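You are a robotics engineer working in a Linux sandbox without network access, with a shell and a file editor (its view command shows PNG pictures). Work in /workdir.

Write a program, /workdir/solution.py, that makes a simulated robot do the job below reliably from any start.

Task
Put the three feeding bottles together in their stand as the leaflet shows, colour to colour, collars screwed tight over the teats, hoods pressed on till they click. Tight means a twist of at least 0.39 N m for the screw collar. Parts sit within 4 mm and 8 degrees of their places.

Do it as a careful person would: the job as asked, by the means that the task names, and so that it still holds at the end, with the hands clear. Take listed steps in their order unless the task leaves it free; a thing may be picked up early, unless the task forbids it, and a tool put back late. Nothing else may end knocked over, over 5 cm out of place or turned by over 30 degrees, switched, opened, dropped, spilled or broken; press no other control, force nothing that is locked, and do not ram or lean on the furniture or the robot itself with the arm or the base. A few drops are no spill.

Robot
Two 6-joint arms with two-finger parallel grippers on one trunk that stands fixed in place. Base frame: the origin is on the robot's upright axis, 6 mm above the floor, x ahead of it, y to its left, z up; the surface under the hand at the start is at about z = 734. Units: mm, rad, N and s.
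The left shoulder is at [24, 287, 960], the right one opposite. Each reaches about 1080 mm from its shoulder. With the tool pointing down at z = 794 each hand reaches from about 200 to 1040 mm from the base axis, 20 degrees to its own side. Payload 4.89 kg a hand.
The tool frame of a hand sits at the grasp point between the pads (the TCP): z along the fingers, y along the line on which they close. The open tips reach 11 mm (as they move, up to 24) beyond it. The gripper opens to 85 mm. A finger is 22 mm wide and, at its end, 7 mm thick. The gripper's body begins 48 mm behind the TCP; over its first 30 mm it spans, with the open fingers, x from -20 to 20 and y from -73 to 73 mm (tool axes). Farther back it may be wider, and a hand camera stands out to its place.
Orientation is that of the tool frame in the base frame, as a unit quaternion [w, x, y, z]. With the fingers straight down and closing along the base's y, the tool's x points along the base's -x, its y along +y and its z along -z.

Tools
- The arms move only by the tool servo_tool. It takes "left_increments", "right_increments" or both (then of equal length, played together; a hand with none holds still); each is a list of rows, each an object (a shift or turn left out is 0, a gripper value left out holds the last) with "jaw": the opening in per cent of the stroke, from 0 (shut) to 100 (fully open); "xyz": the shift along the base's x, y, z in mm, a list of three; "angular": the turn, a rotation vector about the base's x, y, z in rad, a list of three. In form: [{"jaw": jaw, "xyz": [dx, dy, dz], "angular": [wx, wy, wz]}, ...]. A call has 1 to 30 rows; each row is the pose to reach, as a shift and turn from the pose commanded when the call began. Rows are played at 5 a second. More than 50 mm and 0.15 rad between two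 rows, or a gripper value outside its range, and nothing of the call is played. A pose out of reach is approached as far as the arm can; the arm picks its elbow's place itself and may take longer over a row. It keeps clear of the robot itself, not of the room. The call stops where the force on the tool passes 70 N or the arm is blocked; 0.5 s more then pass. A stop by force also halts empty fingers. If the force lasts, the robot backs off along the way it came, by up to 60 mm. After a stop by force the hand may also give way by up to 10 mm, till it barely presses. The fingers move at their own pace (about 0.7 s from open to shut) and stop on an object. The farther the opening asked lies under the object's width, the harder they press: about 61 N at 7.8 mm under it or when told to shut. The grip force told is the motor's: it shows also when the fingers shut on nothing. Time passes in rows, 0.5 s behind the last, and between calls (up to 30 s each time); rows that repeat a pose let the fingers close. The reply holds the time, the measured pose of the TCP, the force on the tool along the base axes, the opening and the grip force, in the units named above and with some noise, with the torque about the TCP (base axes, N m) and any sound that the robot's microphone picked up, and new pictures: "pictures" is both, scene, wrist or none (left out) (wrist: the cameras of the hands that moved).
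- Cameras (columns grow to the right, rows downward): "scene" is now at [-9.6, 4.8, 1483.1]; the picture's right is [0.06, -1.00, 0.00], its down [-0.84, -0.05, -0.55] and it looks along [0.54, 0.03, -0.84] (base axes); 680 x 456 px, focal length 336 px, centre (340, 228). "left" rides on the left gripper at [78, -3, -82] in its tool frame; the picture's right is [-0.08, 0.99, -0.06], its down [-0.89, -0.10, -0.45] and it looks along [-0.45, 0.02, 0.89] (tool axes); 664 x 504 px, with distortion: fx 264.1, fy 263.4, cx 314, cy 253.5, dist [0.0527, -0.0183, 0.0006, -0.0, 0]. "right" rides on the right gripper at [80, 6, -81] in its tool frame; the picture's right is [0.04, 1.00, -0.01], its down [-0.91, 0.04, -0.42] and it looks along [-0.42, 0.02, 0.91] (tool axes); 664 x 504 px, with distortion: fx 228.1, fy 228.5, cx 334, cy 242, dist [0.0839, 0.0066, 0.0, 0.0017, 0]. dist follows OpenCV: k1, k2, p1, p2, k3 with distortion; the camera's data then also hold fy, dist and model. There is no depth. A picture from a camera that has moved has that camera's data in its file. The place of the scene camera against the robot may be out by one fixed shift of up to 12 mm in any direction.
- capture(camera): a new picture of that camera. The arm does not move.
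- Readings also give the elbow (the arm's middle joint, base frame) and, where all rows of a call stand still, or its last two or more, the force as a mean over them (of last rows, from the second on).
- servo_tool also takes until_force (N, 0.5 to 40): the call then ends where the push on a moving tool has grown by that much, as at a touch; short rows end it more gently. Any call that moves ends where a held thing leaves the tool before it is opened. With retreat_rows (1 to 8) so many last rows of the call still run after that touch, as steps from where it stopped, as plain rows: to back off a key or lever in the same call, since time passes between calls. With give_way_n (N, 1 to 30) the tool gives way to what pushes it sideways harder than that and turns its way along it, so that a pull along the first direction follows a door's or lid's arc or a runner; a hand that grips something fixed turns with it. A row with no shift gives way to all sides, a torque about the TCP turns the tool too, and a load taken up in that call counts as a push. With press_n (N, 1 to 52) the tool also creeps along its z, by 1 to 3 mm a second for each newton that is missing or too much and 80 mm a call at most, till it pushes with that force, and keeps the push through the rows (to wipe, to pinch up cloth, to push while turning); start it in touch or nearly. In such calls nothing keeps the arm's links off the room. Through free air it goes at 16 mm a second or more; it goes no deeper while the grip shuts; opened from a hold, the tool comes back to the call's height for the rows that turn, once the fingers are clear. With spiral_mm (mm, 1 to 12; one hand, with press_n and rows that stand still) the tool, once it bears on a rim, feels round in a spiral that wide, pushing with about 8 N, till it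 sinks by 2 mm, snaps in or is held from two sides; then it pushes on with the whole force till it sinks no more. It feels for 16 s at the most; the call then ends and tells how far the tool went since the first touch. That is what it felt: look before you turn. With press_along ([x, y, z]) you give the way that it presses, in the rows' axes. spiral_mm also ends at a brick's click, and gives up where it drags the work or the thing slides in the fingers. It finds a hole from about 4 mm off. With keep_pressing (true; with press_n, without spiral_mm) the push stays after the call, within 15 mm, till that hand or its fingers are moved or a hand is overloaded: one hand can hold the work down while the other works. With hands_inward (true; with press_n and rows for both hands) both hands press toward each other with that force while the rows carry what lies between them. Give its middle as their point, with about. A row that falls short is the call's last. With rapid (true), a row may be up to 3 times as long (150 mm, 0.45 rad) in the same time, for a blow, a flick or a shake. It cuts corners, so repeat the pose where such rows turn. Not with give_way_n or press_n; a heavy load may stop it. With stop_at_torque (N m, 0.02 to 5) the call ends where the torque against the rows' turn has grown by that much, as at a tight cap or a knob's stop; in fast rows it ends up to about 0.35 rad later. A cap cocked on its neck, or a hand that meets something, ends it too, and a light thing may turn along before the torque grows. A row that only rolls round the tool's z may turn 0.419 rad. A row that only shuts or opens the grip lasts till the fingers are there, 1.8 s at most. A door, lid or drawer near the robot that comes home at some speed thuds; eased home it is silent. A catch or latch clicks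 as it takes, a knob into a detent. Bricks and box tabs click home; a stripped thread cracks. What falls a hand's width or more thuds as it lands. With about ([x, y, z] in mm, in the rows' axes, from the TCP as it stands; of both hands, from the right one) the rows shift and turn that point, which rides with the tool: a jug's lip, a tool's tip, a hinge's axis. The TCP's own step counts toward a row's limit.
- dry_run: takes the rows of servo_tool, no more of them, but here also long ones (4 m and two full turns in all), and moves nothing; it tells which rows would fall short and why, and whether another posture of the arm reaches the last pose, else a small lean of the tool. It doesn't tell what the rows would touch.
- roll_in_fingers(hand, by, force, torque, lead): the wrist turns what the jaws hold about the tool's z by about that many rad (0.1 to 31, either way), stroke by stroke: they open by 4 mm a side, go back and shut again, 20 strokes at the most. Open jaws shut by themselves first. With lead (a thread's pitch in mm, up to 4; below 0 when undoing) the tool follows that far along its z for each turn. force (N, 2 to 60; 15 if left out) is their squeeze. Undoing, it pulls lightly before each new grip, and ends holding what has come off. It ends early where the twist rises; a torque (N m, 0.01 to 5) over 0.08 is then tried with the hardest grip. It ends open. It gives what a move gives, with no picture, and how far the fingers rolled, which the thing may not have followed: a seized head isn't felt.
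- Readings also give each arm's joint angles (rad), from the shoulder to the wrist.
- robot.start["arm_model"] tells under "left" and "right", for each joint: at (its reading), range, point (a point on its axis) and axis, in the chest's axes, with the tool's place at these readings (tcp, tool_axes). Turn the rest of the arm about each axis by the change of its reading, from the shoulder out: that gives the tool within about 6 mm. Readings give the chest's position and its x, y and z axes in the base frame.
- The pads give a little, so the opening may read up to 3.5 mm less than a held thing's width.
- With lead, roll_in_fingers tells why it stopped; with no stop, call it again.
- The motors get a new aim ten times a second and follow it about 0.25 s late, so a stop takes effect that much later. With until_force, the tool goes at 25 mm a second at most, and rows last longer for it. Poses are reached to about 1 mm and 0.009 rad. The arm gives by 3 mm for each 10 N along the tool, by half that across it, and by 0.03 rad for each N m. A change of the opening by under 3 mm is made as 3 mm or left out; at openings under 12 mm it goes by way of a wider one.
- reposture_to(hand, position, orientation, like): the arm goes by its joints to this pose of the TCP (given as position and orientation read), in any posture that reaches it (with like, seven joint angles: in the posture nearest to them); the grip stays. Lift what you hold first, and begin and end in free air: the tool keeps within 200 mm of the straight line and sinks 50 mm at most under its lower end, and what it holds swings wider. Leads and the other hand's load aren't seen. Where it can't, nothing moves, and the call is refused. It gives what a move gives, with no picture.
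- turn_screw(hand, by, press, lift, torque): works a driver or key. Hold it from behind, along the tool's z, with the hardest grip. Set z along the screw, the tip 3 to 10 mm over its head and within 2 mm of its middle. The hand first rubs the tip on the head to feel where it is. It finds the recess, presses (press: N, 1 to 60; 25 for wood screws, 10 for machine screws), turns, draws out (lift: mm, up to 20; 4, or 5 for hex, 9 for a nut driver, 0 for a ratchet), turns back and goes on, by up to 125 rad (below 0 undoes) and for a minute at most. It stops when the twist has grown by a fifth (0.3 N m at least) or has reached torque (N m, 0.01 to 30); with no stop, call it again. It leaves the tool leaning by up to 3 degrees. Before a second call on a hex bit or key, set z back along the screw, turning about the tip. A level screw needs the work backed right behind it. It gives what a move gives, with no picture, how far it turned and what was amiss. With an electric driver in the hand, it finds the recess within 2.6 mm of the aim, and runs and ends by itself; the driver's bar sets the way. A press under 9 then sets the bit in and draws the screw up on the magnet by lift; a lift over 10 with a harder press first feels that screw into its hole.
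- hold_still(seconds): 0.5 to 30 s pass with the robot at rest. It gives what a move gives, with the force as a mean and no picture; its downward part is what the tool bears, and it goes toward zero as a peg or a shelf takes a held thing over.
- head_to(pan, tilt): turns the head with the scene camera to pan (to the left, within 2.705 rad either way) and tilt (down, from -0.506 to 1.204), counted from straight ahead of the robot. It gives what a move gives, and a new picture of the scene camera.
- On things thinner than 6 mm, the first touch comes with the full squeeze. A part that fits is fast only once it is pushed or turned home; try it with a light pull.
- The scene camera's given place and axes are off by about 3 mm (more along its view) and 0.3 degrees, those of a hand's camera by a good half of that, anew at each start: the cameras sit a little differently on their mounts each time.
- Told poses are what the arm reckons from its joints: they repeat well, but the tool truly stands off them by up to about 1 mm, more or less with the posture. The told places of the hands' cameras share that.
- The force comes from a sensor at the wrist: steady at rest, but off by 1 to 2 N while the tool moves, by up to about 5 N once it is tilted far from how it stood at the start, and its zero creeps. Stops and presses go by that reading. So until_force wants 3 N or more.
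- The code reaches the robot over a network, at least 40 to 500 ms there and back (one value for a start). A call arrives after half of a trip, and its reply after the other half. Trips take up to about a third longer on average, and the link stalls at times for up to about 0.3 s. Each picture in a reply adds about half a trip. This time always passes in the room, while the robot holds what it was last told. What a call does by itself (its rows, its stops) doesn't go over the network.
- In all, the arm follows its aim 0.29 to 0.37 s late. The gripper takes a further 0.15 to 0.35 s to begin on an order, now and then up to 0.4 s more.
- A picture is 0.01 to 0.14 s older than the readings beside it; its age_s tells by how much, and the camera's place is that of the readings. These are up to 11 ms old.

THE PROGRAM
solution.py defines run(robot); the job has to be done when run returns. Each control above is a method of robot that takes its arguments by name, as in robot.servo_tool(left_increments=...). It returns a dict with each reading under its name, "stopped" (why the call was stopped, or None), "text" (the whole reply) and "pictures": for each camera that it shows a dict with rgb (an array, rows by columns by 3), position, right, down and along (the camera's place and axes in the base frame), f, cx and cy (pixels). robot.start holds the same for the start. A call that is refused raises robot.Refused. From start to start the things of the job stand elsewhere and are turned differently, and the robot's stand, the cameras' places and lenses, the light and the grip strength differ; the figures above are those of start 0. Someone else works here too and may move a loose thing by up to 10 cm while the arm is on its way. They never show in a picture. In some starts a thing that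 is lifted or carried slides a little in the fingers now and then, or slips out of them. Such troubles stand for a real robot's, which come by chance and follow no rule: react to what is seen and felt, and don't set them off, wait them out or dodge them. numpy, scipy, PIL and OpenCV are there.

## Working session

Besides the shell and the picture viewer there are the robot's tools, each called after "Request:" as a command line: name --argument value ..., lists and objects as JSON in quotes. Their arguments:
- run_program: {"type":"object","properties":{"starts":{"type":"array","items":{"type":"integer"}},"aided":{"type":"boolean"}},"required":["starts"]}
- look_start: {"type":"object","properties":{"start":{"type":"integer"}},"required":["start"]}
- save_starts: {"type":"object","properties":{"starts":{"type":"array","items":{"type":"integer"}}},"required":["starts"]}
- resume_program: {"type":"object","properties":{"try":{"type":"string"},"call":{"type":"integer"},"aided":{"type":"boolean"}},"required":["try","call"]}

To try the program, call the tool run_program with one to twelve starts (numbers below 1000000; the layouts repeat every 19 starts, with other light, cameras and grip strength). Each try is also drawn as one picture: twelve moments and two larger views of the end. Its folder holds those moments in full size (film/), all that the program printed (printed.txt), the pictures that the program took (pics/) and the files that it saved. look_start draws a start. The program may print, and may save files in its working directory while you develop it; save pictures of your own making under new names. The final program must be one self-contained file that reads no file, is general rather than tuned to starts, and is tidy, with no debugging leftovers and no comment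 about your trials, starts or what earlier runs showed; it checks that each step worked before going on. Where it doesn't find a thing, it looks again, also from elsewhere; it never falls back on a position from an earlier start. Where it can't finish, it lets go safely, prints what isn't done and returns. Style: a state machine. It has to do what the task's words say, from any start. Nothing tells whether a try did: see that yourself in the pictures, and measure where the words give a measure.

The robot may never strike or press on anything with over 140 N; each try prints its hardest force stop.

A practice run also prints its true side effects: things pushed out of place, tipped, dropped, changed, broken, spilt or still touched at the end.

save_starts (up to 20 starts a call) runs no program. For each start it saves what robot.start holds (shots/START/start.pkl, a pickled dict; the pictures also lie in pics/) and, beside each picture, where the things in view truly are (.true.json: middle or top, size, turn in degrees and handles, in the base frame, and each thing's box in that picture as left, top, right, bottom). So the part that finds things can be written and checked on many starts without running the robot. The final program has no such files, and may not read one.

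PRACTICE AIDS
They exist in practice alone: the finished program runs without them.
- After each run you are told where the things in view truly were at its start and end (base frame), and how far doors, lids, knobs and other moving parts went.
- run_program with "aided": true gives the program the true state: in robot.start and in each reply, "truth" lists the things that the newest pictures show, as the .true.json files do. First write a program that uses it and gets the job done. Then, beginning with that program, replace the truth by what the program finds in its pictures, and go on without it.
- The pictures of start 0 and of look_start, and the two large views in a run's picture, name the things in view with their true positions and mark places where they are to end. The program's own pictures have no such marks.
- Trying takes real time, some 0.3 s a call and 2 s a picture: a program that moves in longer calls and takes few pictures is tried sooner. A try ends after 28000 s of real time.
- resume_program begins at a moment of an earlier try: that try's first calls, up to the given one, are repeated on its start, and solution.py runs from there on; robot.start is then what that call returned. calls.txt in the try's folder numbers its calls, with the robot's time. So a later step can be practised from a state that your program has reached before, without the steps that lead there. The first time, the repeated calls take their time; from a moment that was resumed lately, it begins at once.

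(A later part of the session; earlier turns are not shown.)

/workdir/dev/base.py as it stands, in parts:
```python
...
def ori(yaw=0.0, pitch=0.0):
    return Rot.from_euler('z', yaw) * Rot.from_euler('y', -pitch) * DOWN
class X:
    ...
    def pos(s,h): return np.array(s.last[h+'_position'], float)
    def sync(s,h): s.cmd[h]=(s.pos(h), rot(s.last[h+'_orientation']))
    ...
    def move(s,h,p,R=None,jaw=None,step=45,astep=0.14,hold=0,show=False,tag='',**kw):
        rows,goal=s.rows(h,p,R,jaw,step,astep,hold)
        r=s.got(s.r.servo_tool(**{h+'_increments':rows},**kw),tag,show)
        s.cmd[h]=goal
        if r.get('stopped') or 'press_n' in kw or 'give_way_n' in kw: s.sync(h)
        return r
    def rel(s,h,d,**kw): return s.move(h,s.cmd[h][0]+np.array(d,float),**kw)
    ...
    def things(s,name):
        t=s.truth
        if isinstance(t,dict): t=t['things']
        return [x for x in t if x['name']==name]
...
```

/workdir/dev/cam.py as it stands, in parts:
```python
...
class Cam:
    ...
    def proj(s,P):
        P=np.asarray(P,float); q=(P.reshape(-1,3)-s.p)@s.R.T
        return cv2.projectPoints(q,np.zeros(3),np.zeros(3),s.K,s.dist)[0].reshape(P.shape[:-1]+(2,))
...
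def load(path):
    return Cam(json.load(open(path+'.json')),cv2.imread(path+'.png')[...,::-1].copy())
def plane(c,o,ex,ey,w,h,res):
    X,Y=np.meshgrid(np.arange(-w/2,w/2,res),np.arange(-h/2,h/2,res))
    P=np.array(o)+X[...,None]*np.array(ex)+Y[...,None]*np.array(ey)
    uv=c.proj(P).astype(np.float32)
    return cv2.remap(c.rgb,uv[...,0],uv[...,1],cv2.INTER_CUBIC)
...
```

View /tmp/a.png

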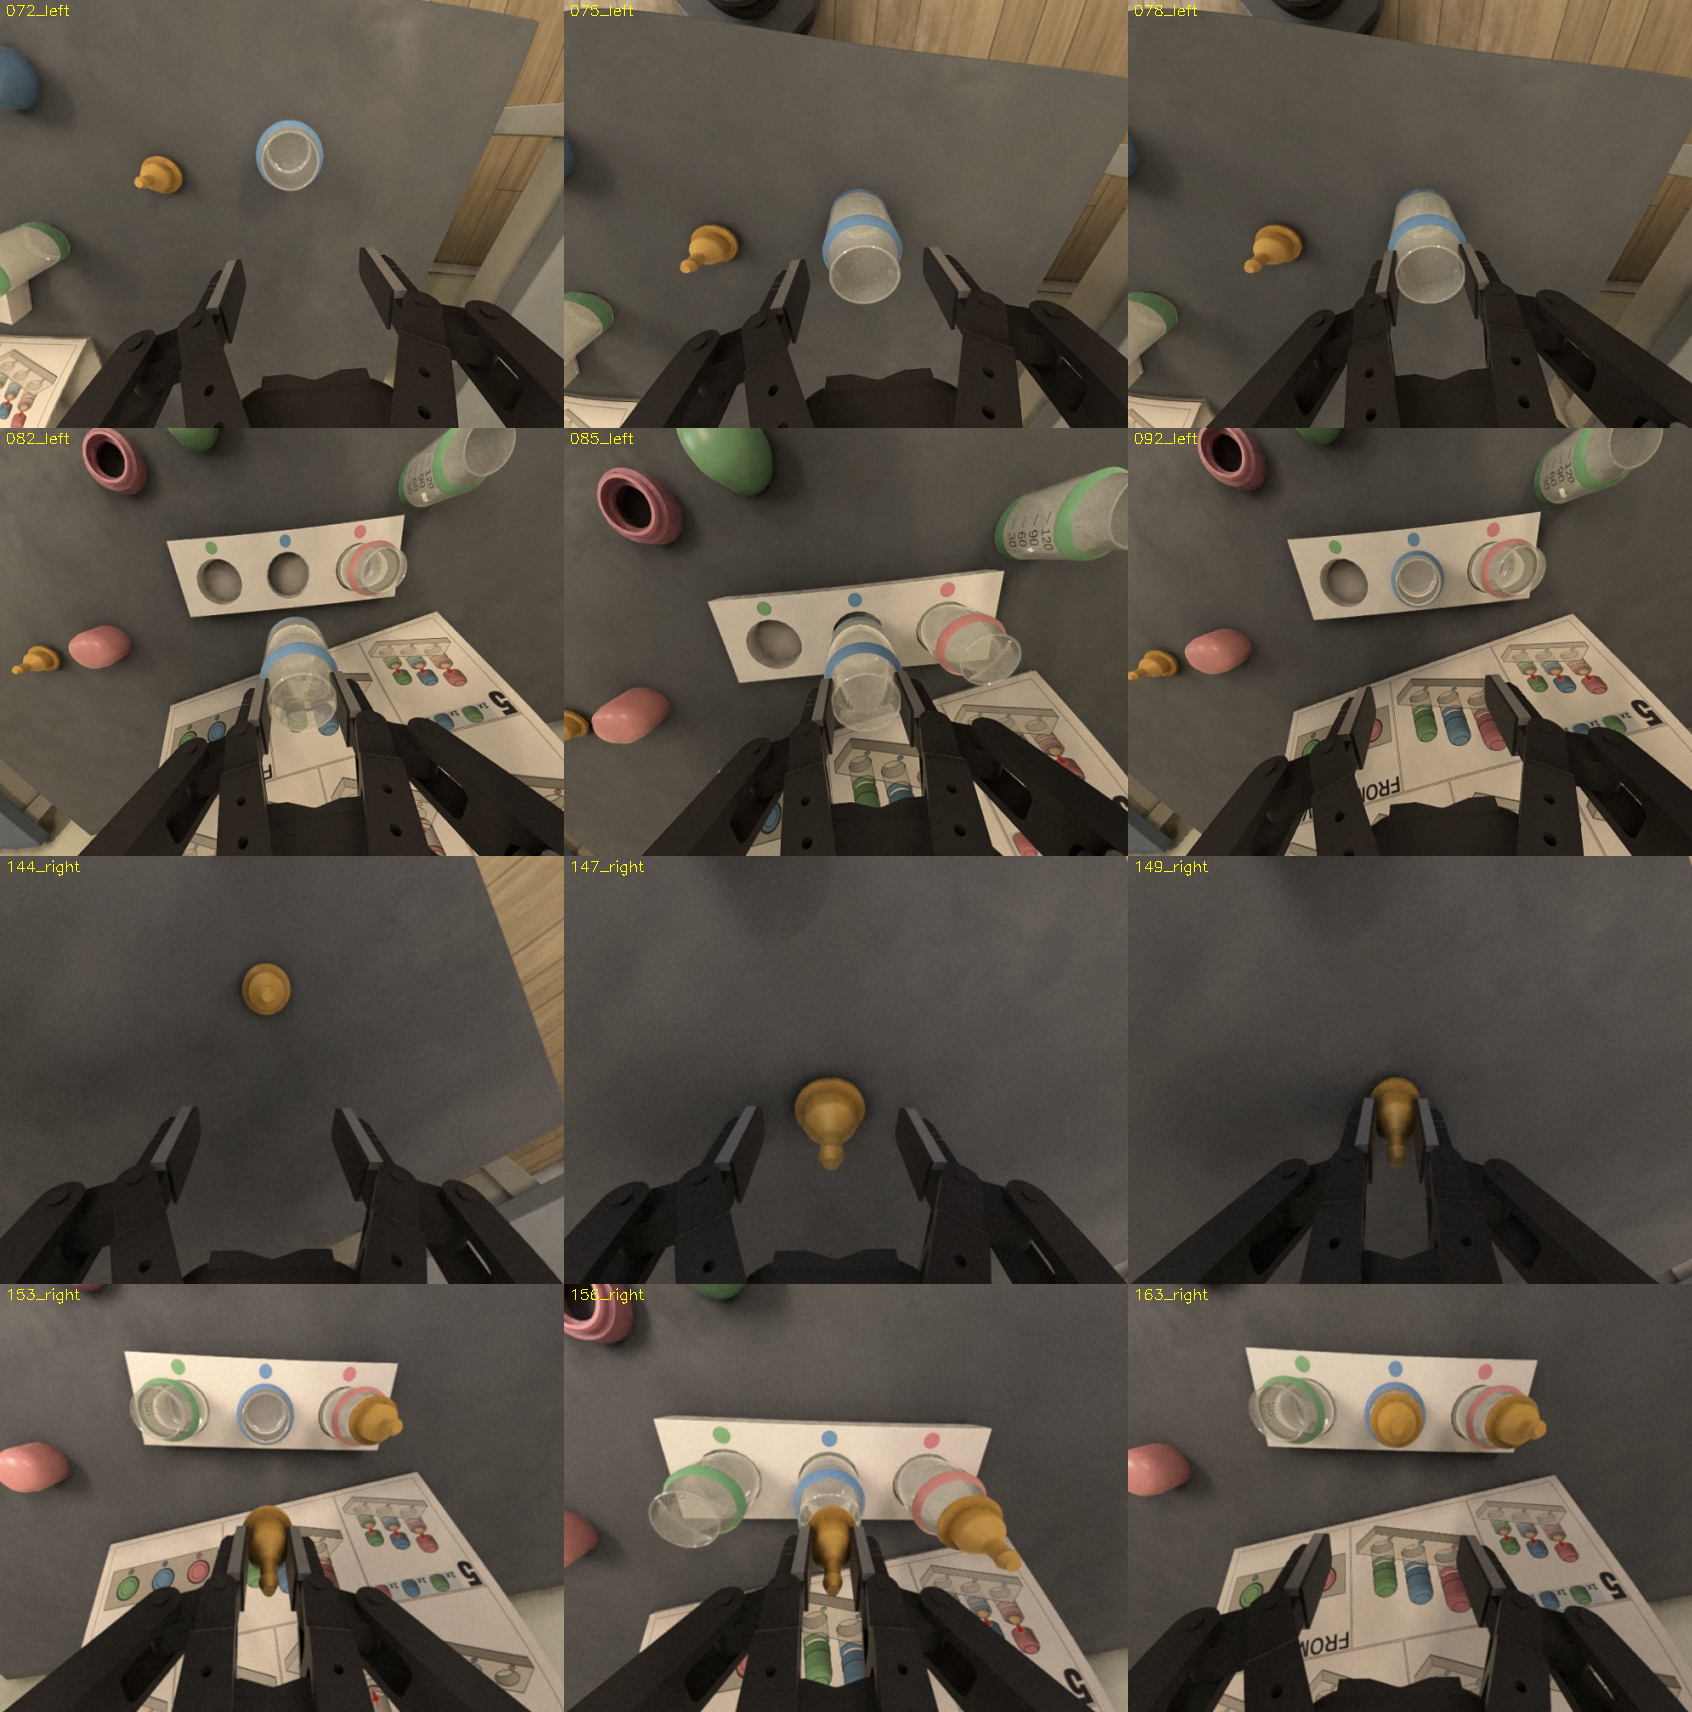

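View /tmp/b.png

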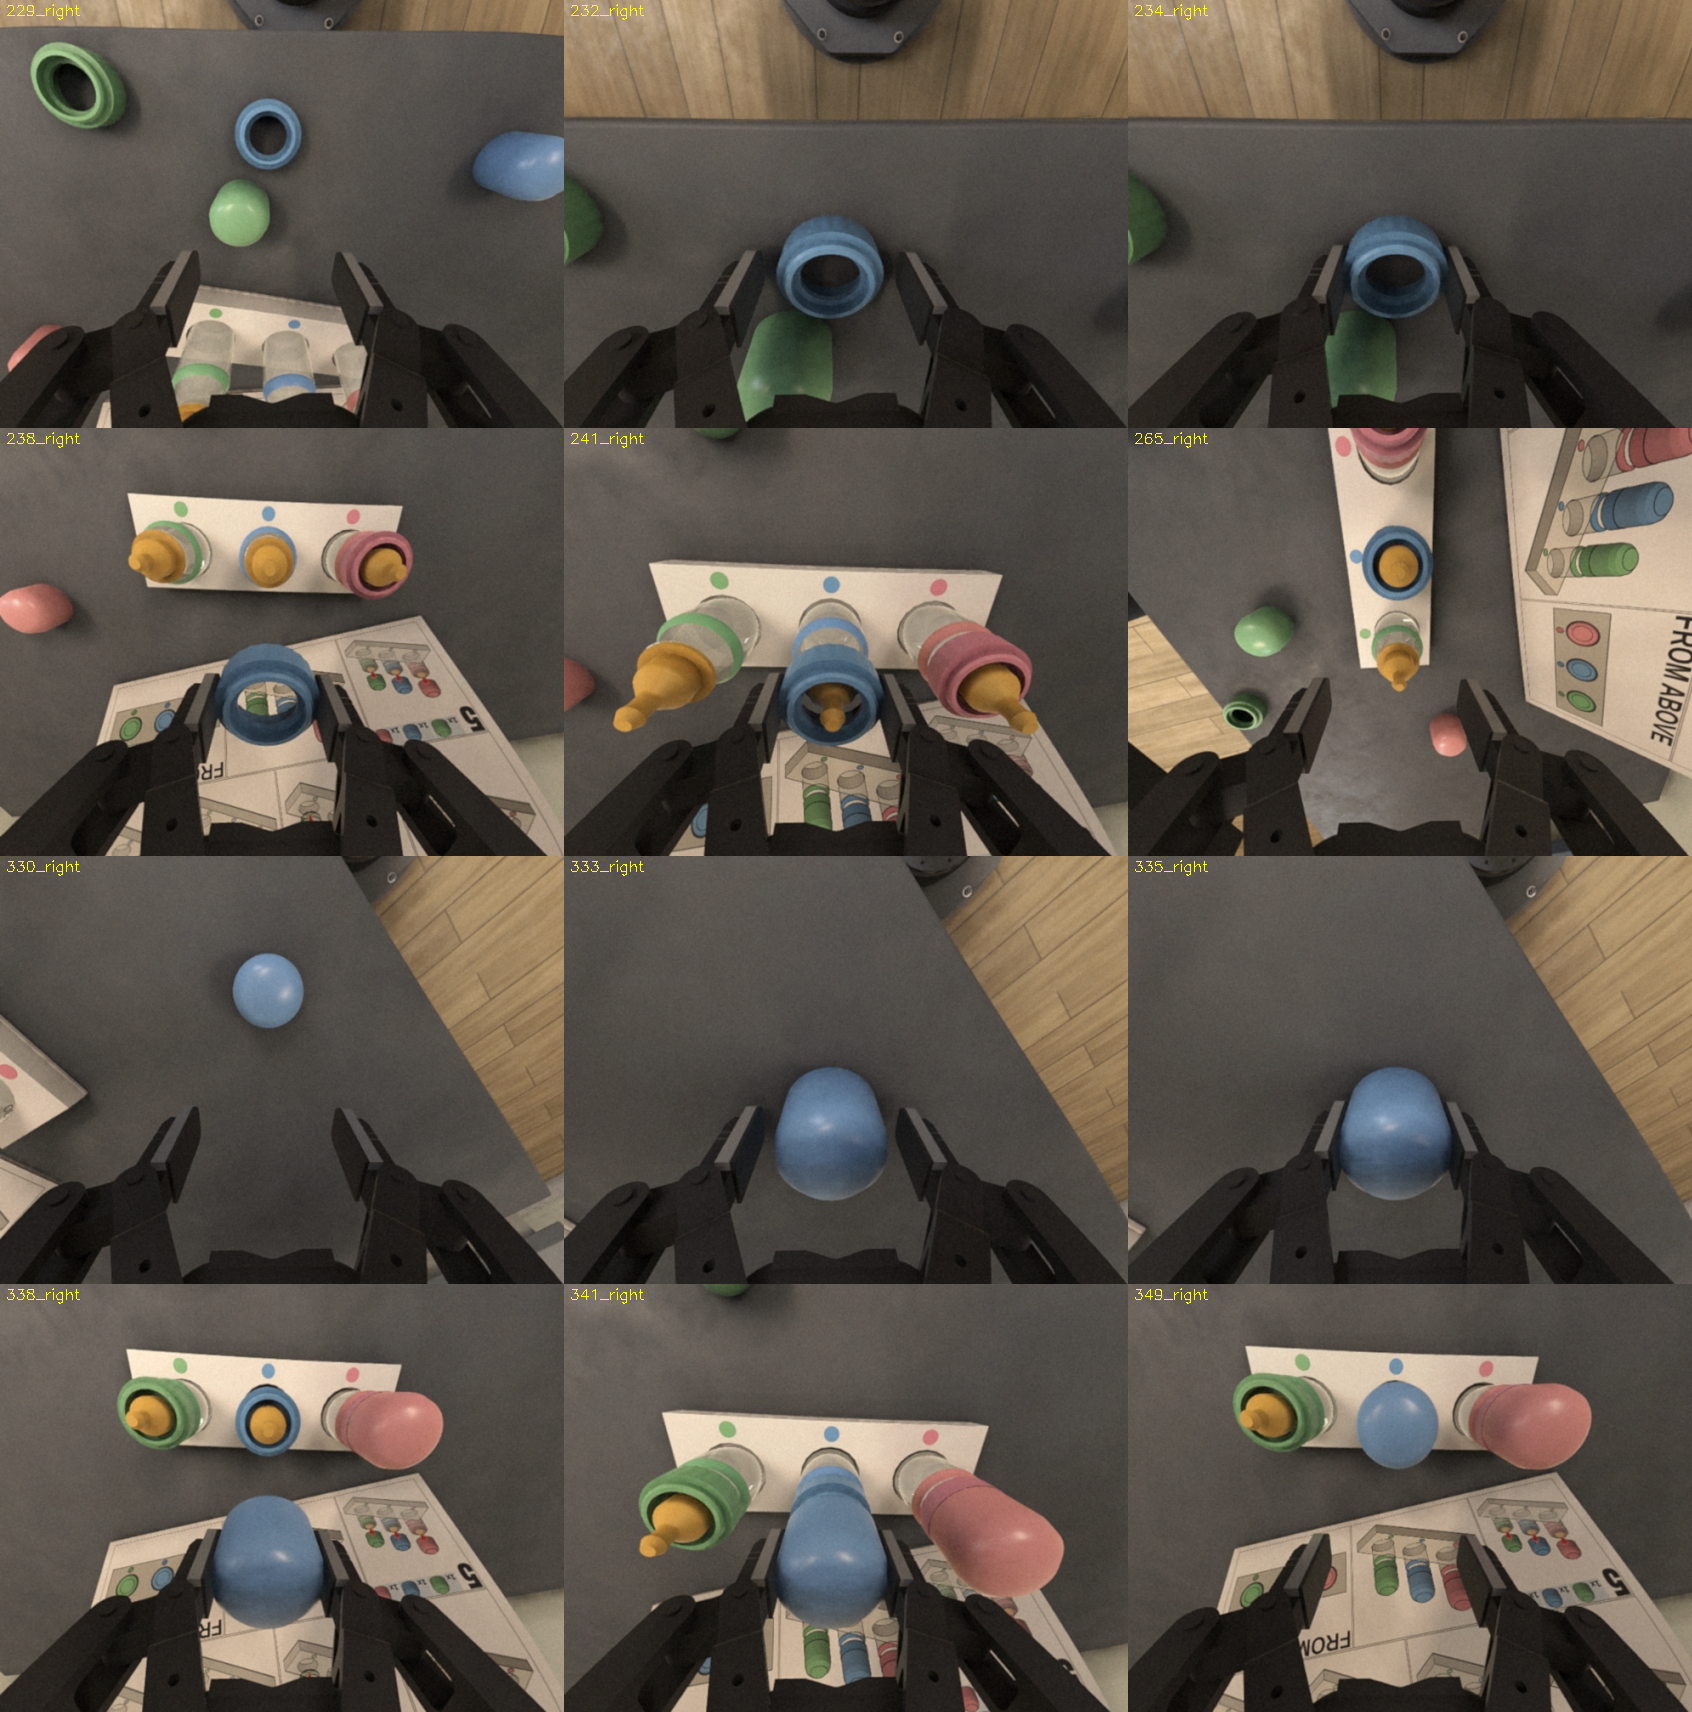

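```bash
cd /workdir && ls keep/r002 keep/r003 | head -60 && python3 - <<'E'
import sys,json,glob; sys.path.insert(0,'dev')
from cam import *
th=json.load(open('shots/0/pics/000_scene.true.json'))['things']
print([(t['name'],t['centre'],t['size']) for t in th])
for f in sorted(glob.glob('keep/r002/*.json')):
    if 'true' in f: continue
    c=load(f[:-5]); 
    for t in th:
        P=np.array(t['centre']); d=P-c.p; uv=c.proj(P)
        if np.linalg.norm(d)<230 and d@c.R[2]>0 and 0<uv[0]<660 and 0<uv[1]<500: print(f,t['name'],P,round(np.linalg.norm(d)),round(np.degrees(np.arcsin(-d[2]/np.linalg.norm(d)))),uv.round())
E
```

```text
keep/r002:
000_left.json
000_left.png
000_right.json
000_right.png
000_scene.json
000_scene.png
001_left.json
001_left.png
002_left.json
002_left.png
003_left.json
003_left.png
005_left.json
005_left.png
006_left.json
006_left.png
008_left.json
008_left.png
012_left.json
012_left.png
016_left.json
016_left.png
018_right.json
018_right.png
022_right.json
022_right.png
022_scene.json
022_scene.png

keep/r003:
000_left.json
000_left.png
000_right.json
000_right.png
000_scene.json
000_scene.png
002_left.json
002_left.png
005_left.json
005_left.png
007_left.json
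007_left.png
009_left.json
009_left.png
014_scene.json
014_scene.png
015_left.json
015_left.png
022_left.json
022_left.png
025_left.json
025_left.png
026_left.json
026_left.png
029_left.json
029_left.png
032_scene.json
032_scene.png
034_right.json
[('bottle stand', [534.0, 12.0, 748.0], [284.0, 93.0, 28.0]), ('feeding bottle', [672.0, 296.0, 782.0], [55.0, 53.0, 96.0]), ('latex teat', [550.0, 357.0, 757.0], [41.0, 40.0, 47.0]), ('feeding bottle', [339.0, 105.0, 782.0], [55.0, 53.0, 96.0]), ('latex teat', [301.0, -246.0, 757.0], [41.0, 40.0, 47.0]), ('feeding bottle', [439.0, 453.0, 782.0], [55.0, 53.0, 96.0]), ('latex teat', [424.0, 200.0, 757.0], [41.0, 40.0, 47.0]), ('screw collar', [291.0, -327.0, 745.0], [55.0, 53.0, 23.0]), ('teat hood', [617.0, 125.0, 757.0], [54.0, 52.0, 47.0]), ('screw collar', [552.0, -280.0, 745.0], [55.0, 53.0, 23.0]), ('teat hood', [414.0, -285.0, 757.0], [54.0, 52.0, 47.0]), ('screw collar', [580.0, -211.0, 745.0], [55.0, 53.0, 23.0]), ('teat hood', [408.0, -178.0, 757.0], [54.0, 52.0, 47.0]), ('bottle leaflet', [840.0, 25.0, 866.0], [419.0, 192.0, 265.0])]
keep/r002/008_left.json bottle stand [534.  12. 748.] 135 84 [303. 150.]
keep/r002/008_left.json teat hood [617. 125. 757.] 195 40 [510. 284.]
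keep/r002/012_left.json latex teat [550. 357. 757.] 155 26 [317. 294.]
keep/r002/016_left.json feeding bottle [439. 453. 782.] 215 46 [315. 207.]
keep/r002/018_right.json screw collar [ 552. -280.  745.] 146 43 [317. 286.]
keep/r002/018_right.json screw collar [ 580. -211.  745.] 179 34 [417. 317.]
keep/r002/022_right.json latex teat [ 301. -246.  757.] 111 44 [52. 63.]
keep/r002/022_right.json teat hood [ 414. -285.  757.] 198 23 [157. 271.]
keep/r002/022_right.json teat hood [ 408. -178.  757.] 157 29 [319. 271.]
```

```bash
cd /workdir && python3 - <<'E'
import sys,json,glob; sys.path.insert(0,'dev')
from cam import *
ims=[]
for f,P,w in (('012_left',[550,357,757],70),('018_right',[552,-280,745],70),('022_right',[408,-178,757],70),('016_left',[439,453,782],140)):
    c=load('keep/r002/'+f); P=np.array(P,float); d=P-c.p; d/=np.linalg.norm(d); ex=np.cross(d,[0,0,1]); ex/=np.linalg.norm(ex); ey=np.cross(d,ex)
    ims.append(plane(c,P,ex,ey,w,w,w/420)[:420,:420])
cv2.imwrite('/tmp/a.png',np.hstack(ims)[...,::-1])
E
```

```text
(no output)
```

View /tmp/a.png

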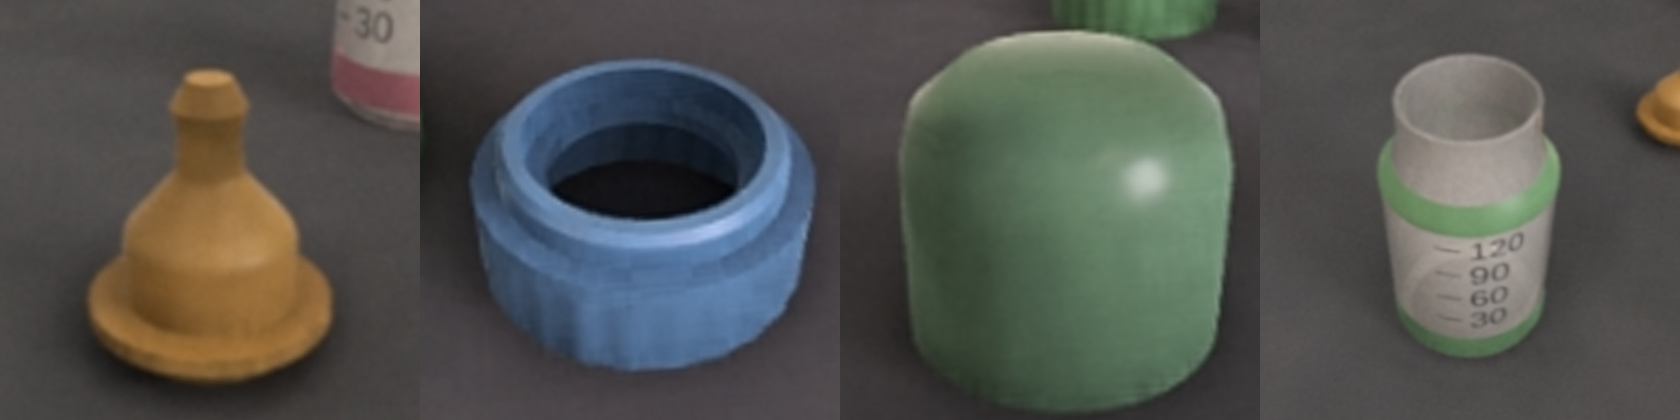

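```bash
cd /workdir && ls runs; for s in 1 4 6 7 11; do f=$(ls -d runs/*_start$s | tail -1); echo $f; grep -E " turn t|down|collar" $f/printed.txt | grep -A7 "collar" | grep -E "turn|down" | head -21 | python3 -c "
import sys,re
o=[]
for l in sys.stdin:
    m=re.search(r'p \[.*?, .*?, (.*?)\] F \[.*?, .*?, (.*?)\] T \[.*?, .*?, (.*?)\].*j7 (\S+)',l)
    o.append('%s/%s/%s/%.1f'%(m[1],m[2],m[3],float(m[4])) if m else '\n'+l.split()[2])
print(' '.join(o))"; done
cat dev/base.py > solution.py; cat >> solution.py <<'E'
def run(robot):
    x=X(robot); h='right'; Z=x.things('bottle stand')[0]['foot_top_z'][0]
    P=[690,-400]
    x.move(h,[*P,Z+200],ori(1.57,0),jaw=0)
    for th in (0,35,50,65,80):
        x.move(h,[*P,Z+150],ori(1.57,-np.radians(th)))
        x.move(h,[*P,Z+(60 if th<60 else 120)])
        for k in range(3):
            r=x.move(h,x.cmd[h][0]-[0,0,40],step=1.5,until_force=4)
            if r['stopped']: break
        f=x.last[h+'_contact_force']; T=x.last[h+'_torque']
        print(th,'h',round(x.pos(h)[2]-Z,1),'F',f,'T',T,r['stopped'])
        x.rel(h,[0,0,30]); x.sync(h)
    print(r['text'])
E
```

```text
002_start0
003_start0
004_start0
005_start0
006_start0
007_start0
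008_start0
009_start0
011_start1
011_start11
011_start15
011_start4
011_start6
011_start7
runs/011_start1

0.9 867.4/6.6/0.06/1.8 867.0/7.2/0.06/2.8 863.9/6.9/0.05/-0.3 862.8/6.5/0.05/2.2 863.5/8.2/0.05/-0.3 862.4/6.5/0.05/2.2 
1.4 868.1/6.1/0.04/1.9 867.8/6.7/0.02/2.8 863.8/7.1/0.05/-0.3 862.3/6.9/0.05/2.2 864.0/5.9/0.04/-0.3 862.7/6.8/0.04/2.2 
1.3 867.7/7.0/0.04/-1.4 867.1/8.4/0.07/-2.8 864.1/7.0/0.05/0.3 863.2/7.2/0.04/-2.2 864.0/9.7/0.04/0.3 862.6/5.2/0.05/-2.2
runs/011_start4

-1.2 852.5/6.8/0.05/1.7 852.0/9.2/0.04/2.8 851.4/7.1/0.04/-0.3 850.5/7.8/0.04/2.2 851.4/7.6/0.03/-0.3 850.3/7.8/0.04/2.2 
-0.5 853.4/7.0/0.04/1.7 852.8/8.4/0.03/2.8 850.9/8.3/0.03/-0.3 849.9/6.9/0.03/2.2 851.1/7.0/0.03/-0.3 849.8/7.2/0.02/2.2 
-0.7 853.1/7.5/0.04/1.6 852.6/7.1/0.04/2.8 852.0/5.7/0.01/-0.3 850.7/8.2/0.03/2.2 851.4/5.6/0.04/-0.3 850.0/6.7/0.01/2.2
runs/011_start6

5.9 849.7/7.4/0.03/-1.2 849.1/6.6/0.02/-2.8 847.4/6.9/0.02/0.3 846.2/7.1/0.0/-2.2 846.8/6.3/0.02/0.3 845.5/6.2/0.03/-2.2 
-0.5 849.1/7.1/0.01/-1.2 848.5/7.0/0.02/-2.8 847.6/6.8/0.0/0.3 846.3/5.8/0.02/-2.2 847.2/6.9/0.01/0.3 845.9/7.0/0.04/-2.2 
5.6 849.9/3.9/0.05/1.6 849.4/6.6/0.04/2.8 847.7/7.0/0.07/-0.3 846.6/5.8/0.05/2.2 848.1/8.2/0.04/-0.3 846.9/5.2/0.05/2.2
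runs/011_start7

6.0 866.2/10.2/0.03/1.7 865.7/7.0/0.03/2.8 864.7/5.6/0.01/-0.3 863.5/7.0/0.03/2.2 864.7/6.8/0.01/-0.3 863.9/6.1/0.01/2.2 
-7.4 859.8/7.1/0.01/1.6 859.3/6.8/0.01/2.8 865.5/7.8/0.01/-0.3 864.2/7.9/0.01/2.2 865.2/6.4/0.01/-0.3 864.0/7.8/0.02/2.2 
1.0 860.7/6.5/-0.03/-1.0 860.2/7.0/-0.03/-2.8 864.6/9.5/-0.02/0.3 863.7/6.7/0.0/-2.2 865.5/6.4/-0.03/0.3 864.2/8.4/-0.02/-2.2
runs/011_start11

1.1 851.9/7.3/0.03/0.9 851.1/6.4/0.01/2.8 852.4/6.3/0.0/-0.3 851.0/7.7/0.01/2.2 852.1/8.2/0.03/-0.3 851.3/8.3/0.07/2.2 
-1.6 853.0/6.6/0.02/0.9 852.1/6.0/0.03/2.8 851.7/8.3/0.0/-0.3 850.6/6.6/0.02/2.2 851.8/6.0/0.01/-0.3 851.5/6.9/0.09/2.2 
-0.8 853.3/7.5/0.02/0.8 852.4/6.3/0.04/2.8 852.3/6.2/0.03/-0.3 851.1/9.1/0.02/2.2 852.1/5.5/0.01/-0.3 851.7/8.5/0.07/2.2
```

Request:
run_program --starts '[0]' --aided true

```text
start 0: the program ran to its end; ended at 75 s after 25 calls; force stops 0; side effects: none; picture: runs/012_start0/film.png
truly, at the start (base frame, mm): bottle stand middle [534.0, 12.0, 748.0], turned 172.0 degrees; feeding bottle middle [672.0, 296.0, 782.0], turned -142.0 degrees; latex teat middle [550.0, 357.0, 757.0], turned -112.0 degrees; feeding bottle middle [339.0, 105.0, 782.0], turned 34.0 degrees; latex teat middle [301.0, -246.0, 757.0], turned 156.0 degrees; feeding bottle middle [439.0, 453.0, 782.0], turned -79.0 degrees; latex teat middle [424.0, 200.0, 757.0], turned -118.0 degrees; screw collar middle [291.0, -327.0, 745.0], turned -127.0 degrees; teat hood middle [617.0, 125.0, 757.0], turned -6.0 degrees; screw collar middle [552.0, -280.0, 745.0], turned 87.0 degrees; teat hood middle [414.0, -285.0, 757.0], turned -34.0 degrees; screw collar middle [580.0, -211.0, 745.0], turned 10.0 degrees; teat hood middle [408.0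, -178.0, 757.0], turned 141.0 degrees; bottle leaflet middle [840.0, 25.0, 866.0], turned -105.0 degrees
truly, at the end (base frame, mm): bottle stand middle [534.0, 12.0, 748.0], turned 172.0 degrees; feeding bottle middle [672.0, 296.0, 782.0], turned -142.0 degrees; latex teat middle [550.0, 357.0, 757.0], turned -112.0 degrees; feeding bottle middle [339.0, 105.0, 782.0], turned 34.0 degrees; latex teat middle [301.0, -246.0, 757.0], turned 156.0 degrees; feeding bottle middle [439.0, 453.0, 782.0], turned -79.0 degrees; latex teat middle [424.0, 200.0, 757.0], turned -118.0 degrees; screw collar middle [291.0, -327.0, 745.0], turned -127.0 degrees; teat hood middle [617.0, 125.0, 757.0], turned -6.0 degrees; screw collar middle [552.0, -280.0, 745.0], turned 87.0 degrees; teat hood middle [414.0, -285.0, 757.0], turned -34.0 degrees; screw collar middle [580.0, -211.0, 745.0], turned 10.0 degrees; teat hood middle [408.0, -178.0, 757.0], turned 141.0 degrees; bottle leaflet middle [840.0, 25.0, 866.0], turned -105.0 degrees
0 h 24.3 F [0.7, -0.4, 0.4] T [0.05, 0.1, 0.02] stopped in row 26 (right hand): the force on the tool changed by as much as was asked; the commanded pose now lies on the row's line, as far along as the tool got
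35 h 26.3 F [-1.0, -0.3, 1.6] T [0.21, -0.16, 0.14] stopped in row 25 (right hand): the force on the tool changed by as much as was asked; the commanded pose now lies on the row's line, as far along as the tool got
50 h 24.3 F [-0.8, -0.1, 2.6] T [0.31, -0.08, 0.12] stopped in row 27 (right hand): the force on the tool changed by as much as was asked; the commanded pose now lies on the row's line, as far along as the tool got
65 h 20.7 F [0.0, 0.0, 2.8] T [0.43, -0.04, 0.09] stopped in row 15 (right hand): the force on the tool changed by as much as was asked; the commanded pose now lies on the row's line, as far along as the tool got
80 h 38.0 F [-0.7, 0.3, 2.4] T [0.49, -0.04, 0.2] stopped in row 3 (right hand): the force on the tool changed by as much as was asked; the commanded pose now lies on the row's line, as far along as the tool got
time: 73.2
left_position: [540.2, 149.6, 1087.5]
left_orientation: [0.0, 0.0, 1.0, 0.0]
left_contact_force: [0.2, 0.1, -0.2]
left_torque: [-0.02, 0.04, -0.02]
left_finger_gap: 85.2
left_gripper_force: 0.1
left_joint angles: [0.267, 0.108, 0.0, 1.597, 1.705, 1.571, 0.267]
left_elbow: [103.0, 401.1, 1382.1]
right_position: [690.0, -399.4, 772.0]
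right_orientation: [-0.455, -0.542, 0.543, -0.453]
right_contact_force: [-0.7, 0.3, 2.4]
right_torque: [0.49, -0.04, 0.2]
right_finger_gap: 0.0
right_gripper_force: 48.4
right_joint angles: [0.192, 0.99, 0.0, 1.475, 1.637, 2.88, -0.728]
right_elbow: [407.0, -346.1, 1194.0]
right joints allow a turn about the tool's z of: [3.665, -2.269]
chest position: [0.0, 0.0, 960.3]
chest axes: [[1.0, 0.0, 0.0], [0.0, 1.0, 0.0], [0.0, 0.0, 1.0]]
head pan, tilt: [0.063, 0.993]
stopped in row 3 (right hand): the force on the tool changed by as much as was asked; the commanded pose now lies on the row's line, as far along as the tool got
```

```bash
cd /workdir
grep -n "" runs/011_start7/printed.txt | awk '/latex teat/{p=1} /teat hood/{p=0} p' | grep -vE "lift|carry|look|open" | cut -c1-170 | sed 's/stopped in row.*//' | cut -d: -f2-
```

```text
95 latex teat 0 left [486. 451.]  [0. 0.]
100    shut t 173.2 [-0.  1.  9.] tilt 0 gap 24.0 9.3 [486.0, 452.0, 768.0] []
106    above t 181.9 [ 0.  1. 10.] tilt 0 gap 23.6 9.0 [428.0, 175.0, 882.0] []
107    down 1.0 t 184.2 [-1.  1. 10.] tilt 0 gap 23.6 9.9 [429.0, 175.0, 868.0] []
112    after t 191.0 [55.  1. 75.] tilt 0 gap 68.0 0.0 [428.0, 175.0, 868.0] []
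115 latex teat 1 left [ 329. -124.]  [0. 0.]
120    shut t 205.0 [ 0.  0. 10.] tilt 0 gap 23.6 9.9 [329.0, -124.0, 768.0] []
126    above t 214.4 [-1.  0.  9.] tilt 0 gap 23.6 9.7 [451.0, 83.0, 883.0] []
127    down 1.0 t 216.8 [-1.  0. 10.] tilt 0 gap 23.6 9.4 [451.0, 83.0, 868.0] []
132    after t 223.0 [56. -1. 75.] tilt 0 gap 68.0 0.0 [450.0, 83.0, 868.0] []
136 latex teat 2 right [288. 161.]  [0. 0.]
141    shut t 241.8 [ 0. -0.  9.] tilt 0 gap 23.6 10.3 [288.0, 161.0, 768.0] []
147    above t 250.8 [ 0.  0. 10.] tilt 0 gap 23.6 10.1 [474.0, -9.0, 882.0] []
148    down 1.1 t 253.1 [ 0.  0. 10.] tilt 0 gap 23.6 10.0 [474.0, -9.0, 868.0] []
153    after t 259.8 [54.  1. 75.] tilt 0 gap 68.0 0.0 [474.0, -9.0, 868.0] []
156 screw collar 0 right [ 462. -298.]  [0. 0.]
161    shut t 272.1 [ 0.  0. 11.] tilt 0 gap 57.2 68.9 [462.0, -298.0, 755.0] []
167    above t 283.6 [ 1.  0. 11.] tilt 0 gap 57.2 68.7 [427.0, 174.0, 872.0] []
168    down 6.0 t 285.6 [ 0. -0. 10.] tilt 0 gap 57.2 68.8 [428.0, 174.0, 864.0] []
169 turn t 287.3 p [428.2, 174.2, 866.2] F [-0.3, -1.8, 10.2] T [-0.1, 0.2, 0.03] gap 57.2 68.8 j7 1.689 []
170 turn t 288.9 p [428.1, 174.6, 865.7] F [0.5, 0.4, 7.0] T [0.0, 0.22, 0.03] gap 57.2 68.7 j7 2.806 []
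176 turn t 306.4 p [428.2, 174.7, 864.7] F [2.1, -0.4, 5.6] T [-0.14, -0.01, 0.01] gap 56.0 68.5 j7 -0.298 []
177 turn t 309.1 p [428.2, 173.9, 863.5] F [0.4, -1.3, 7.0] T [-0.16, 0.19, 0.03] gap 56.0 68.7 j7 2.197 []
183 turn t 325.8 p [427.6, 174.3, 864.7] F [1.8, -1.4, 6.8] T [-0.15, 0.09, 0.01] gap 56.0 69.3 j7 -0.304 []
184 turn t 328.4 p [427.3, 174.8, 863.9] F [0.5, 1.7, 6.1] T [-0.12, 0.08, 0.01] gap 56.0 69.2 j7 2.199 []
189    after t 335.0 [58. -0. 92.] tilt 0 gap 67.6 0.1 [427.0, 176.0, 851.0] []
192 screw collar 1 right [ 577. -222.]  [0. 0.]
197    shut t 348.1 [-0.  0. 12.] tilt 0 gap 56.8 69.7 [577.0, -221.0, 755.0] []
203    above t 359.0 [1. 0. 4.] tilt 0 gap 55.6 62.4 [450.0, 83.0, 879.0] []
204    down -7.4 t 361.6 [1. 0. 5.] tilt 0 gap 55.6 61.7 [451.0, 83.0, 856.0] []
205 turn t 363.2 p [451.0, 83.0, 859.8] F [0.1, -1.1, 7.1] T [-0.01, 0.21, 0.01] gap 55.6 62.3 j7 1.627 []
206 turn t 364.9 p [451.2, 83.3, 859.3] F [1.0, -0.5, 6.8] T [-0.1, 0.26, 0.01] gap 55.6 61.8 j7 2.806 []
212 turn t 382.6 p [451.6, 83.2, 865.5] F [1.5, -0.5, 7.8] T [-0.07, 0.08, 0.01] gap 57.2 69.3 j7 -0.3 []
213 turn t 385.5 p [451.4, 82.5, 864.2] F [0.5, -1.3, 7.9] T [-0.2, 0.34, 0.01] gap 57.2 69.2 j7 2.196 []
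219 turn t 402.2 p [451.9, 84.2, 865.2] F [1.7, 0.3, 6.4] T [-0.17, 0.05, 0.01] gap 57.2 69.0 j7 -0.291 []
220 turn t 404.9 p [450.6, 84.0, 864.0] F [-0.2, -0.2, 7.8] T [-0.1, 0.36, 0.02] gap 57.2 69.9 j7 2.197 []
225    after t 411.6 [56.  1. 92.] tilt 0 gap 67.6 0.0 [452.0, 84.0, 851.0] []
229 screw collar 2 left [283. -34.]  [0. 0.]
234    shut t 430.9 [-0.  0. 11.] tilt 0 gap 56.0 69.5 [284.0, -34.0, 755.0] []
240    above t 440.1 [-1.  0.  5.] tilt 1 gap 55.6 66.8 [475.0, -9.0, 878.0] []
241    down 1.0 t 442.5 [-1.  0.  5.] tilt 1 gap 55.6 66.7 [475.0, -9.0, 864.0] []
242 turn t 444.8 p [474.5, -10.2, 860.7] F [1.3, -0.2, 6.5] T [0.03, 0.12, -0.03] gap 55.6 67.0 j7 -0.986 []
243 turn t 447.2 p [475.1, -10.5, 860.2] F [0.5, 0.1, 7.0] T [-0.08, 0.09, -0.03] gap 55.6 66.8 j7 -2.801 []
249 turn t 464.7 p [474.7, -9.9, 864.6] F [-0.6, 1.2, 9.5] T [0.12, 0.18, -0.02] gap 57.2 68.9 j7 0.302 []
250 turn t 467.5 p [475.0, -9.9, 863.7] F [0.7, -0.2, 6.7] T [0.16, 0.07, 0.0] gap 57.2 68.6 j7 -2.203 []
256 turn t 484.2 p [474.9, -10.5, 865.5] F [-0.8, 0.5, 6.4] T [0.07, 0.08, -0.03] gap 56.8 69.0 j7 0.3 []
257 turn t 486.8 p [475.0, -11.0, 864.2] F [0.3, 0.4, 8.4] T [-0.15, 0.16, -0.02] gap 56.8 68.8 j7 -2.197 []
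262    after t 493.4 [55.  2. 92.] tilt 0 gap 67.6 0.0 [475.0, -11.0, 851.0] []
```

```bash
cd /workdir && for s in 1 4 6 7 11 15; do echo == $s; python3 - $s <<'E'
import sys,re,numpy as np
prev=None
for l in open(f'runs/011_start{sys.argv[1]}/printed.txt'):
    m=re.match(r'(\d+) (feeding|latex|screw|teat) ',l)
    if m: name=l[:40].strip(); prev=None
    m=re.match(r'(\d+)\s+(shut|lift|carry|look|above) t (\S+) \[(.*?)\] tilt (\d+) gap (\S+) (\S+) (\[.*?\])',l)
    if m:
        v=np.array([*map(float,m[4].split()),float(m[5])])
        if prev is not None and np.abs(v-prev).max()>=2: print(name,m[2],prev,v,m[6],m[7],m[8])
        prev=v
E
done
```

```text
== 1
== 4
== 6
229 screw collar 2 right [ 375. -535.] above [-0. -0. 13.  0.] [-2. -0. 12.  0.] 51.4 41.8 [438.0, -263.0, 853.0]
265 teat hood 0 right [ 586. -281.]  [0. carry [ 1. -1.  6.  0.] [-1. -0.  6.  0.] 51.1 41.9 [549.0, -117.0, 943.0]
== 7
192 screw collar 1 right [ 577. -222.] lift [-0.  0. 12.  0.] [ 1. -0.  4.  0.] 55.6 62.9 [576.0, -222.0, 954.0]
229 screw collar 2 left [283. -34.]  [0. carry [-1. -0. 11.  0.] [-1. -0.  5.  0.] 55.6 66.6 [529.0, 4.0, 953.0]
== 11
56 feeding bottle 1 left [552. 163.]  [0 carry [-0. -1. 50.  0.] [ 1.  1. 50.  0.] 37.5 90.3 [512.0, -52.0, 908.0]
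== 15
35 feeding bottle 0 left [627. 105.]  [0 carry [ 0.  0. 49.  0.] [-1.  1. 52.  0.] 37.2 30.0 [428.0, -85.0, 897.0]
75 feeding bottle 2 left [438. 406.]  [0 lift [-1. -0. 50.  0.] [-26. -68. 187.  94.] 14.4 2.5 [484.0, 351.0, 761.0]
304 teat hood 2 right [519. -41.]  [0. 0 lift [-0.  1.  6.  0.] [-0.  0.  4.  0.] 48.0 28.9 [519.0, -41.0, 945.0]
304 teat hood 2 right [519. -41.]  [0. 0 above [0. 0. 4. 1.] [  1.   0. -16.   0.] 48.0 29.5 [380.0, 4.0, 909.0]
```

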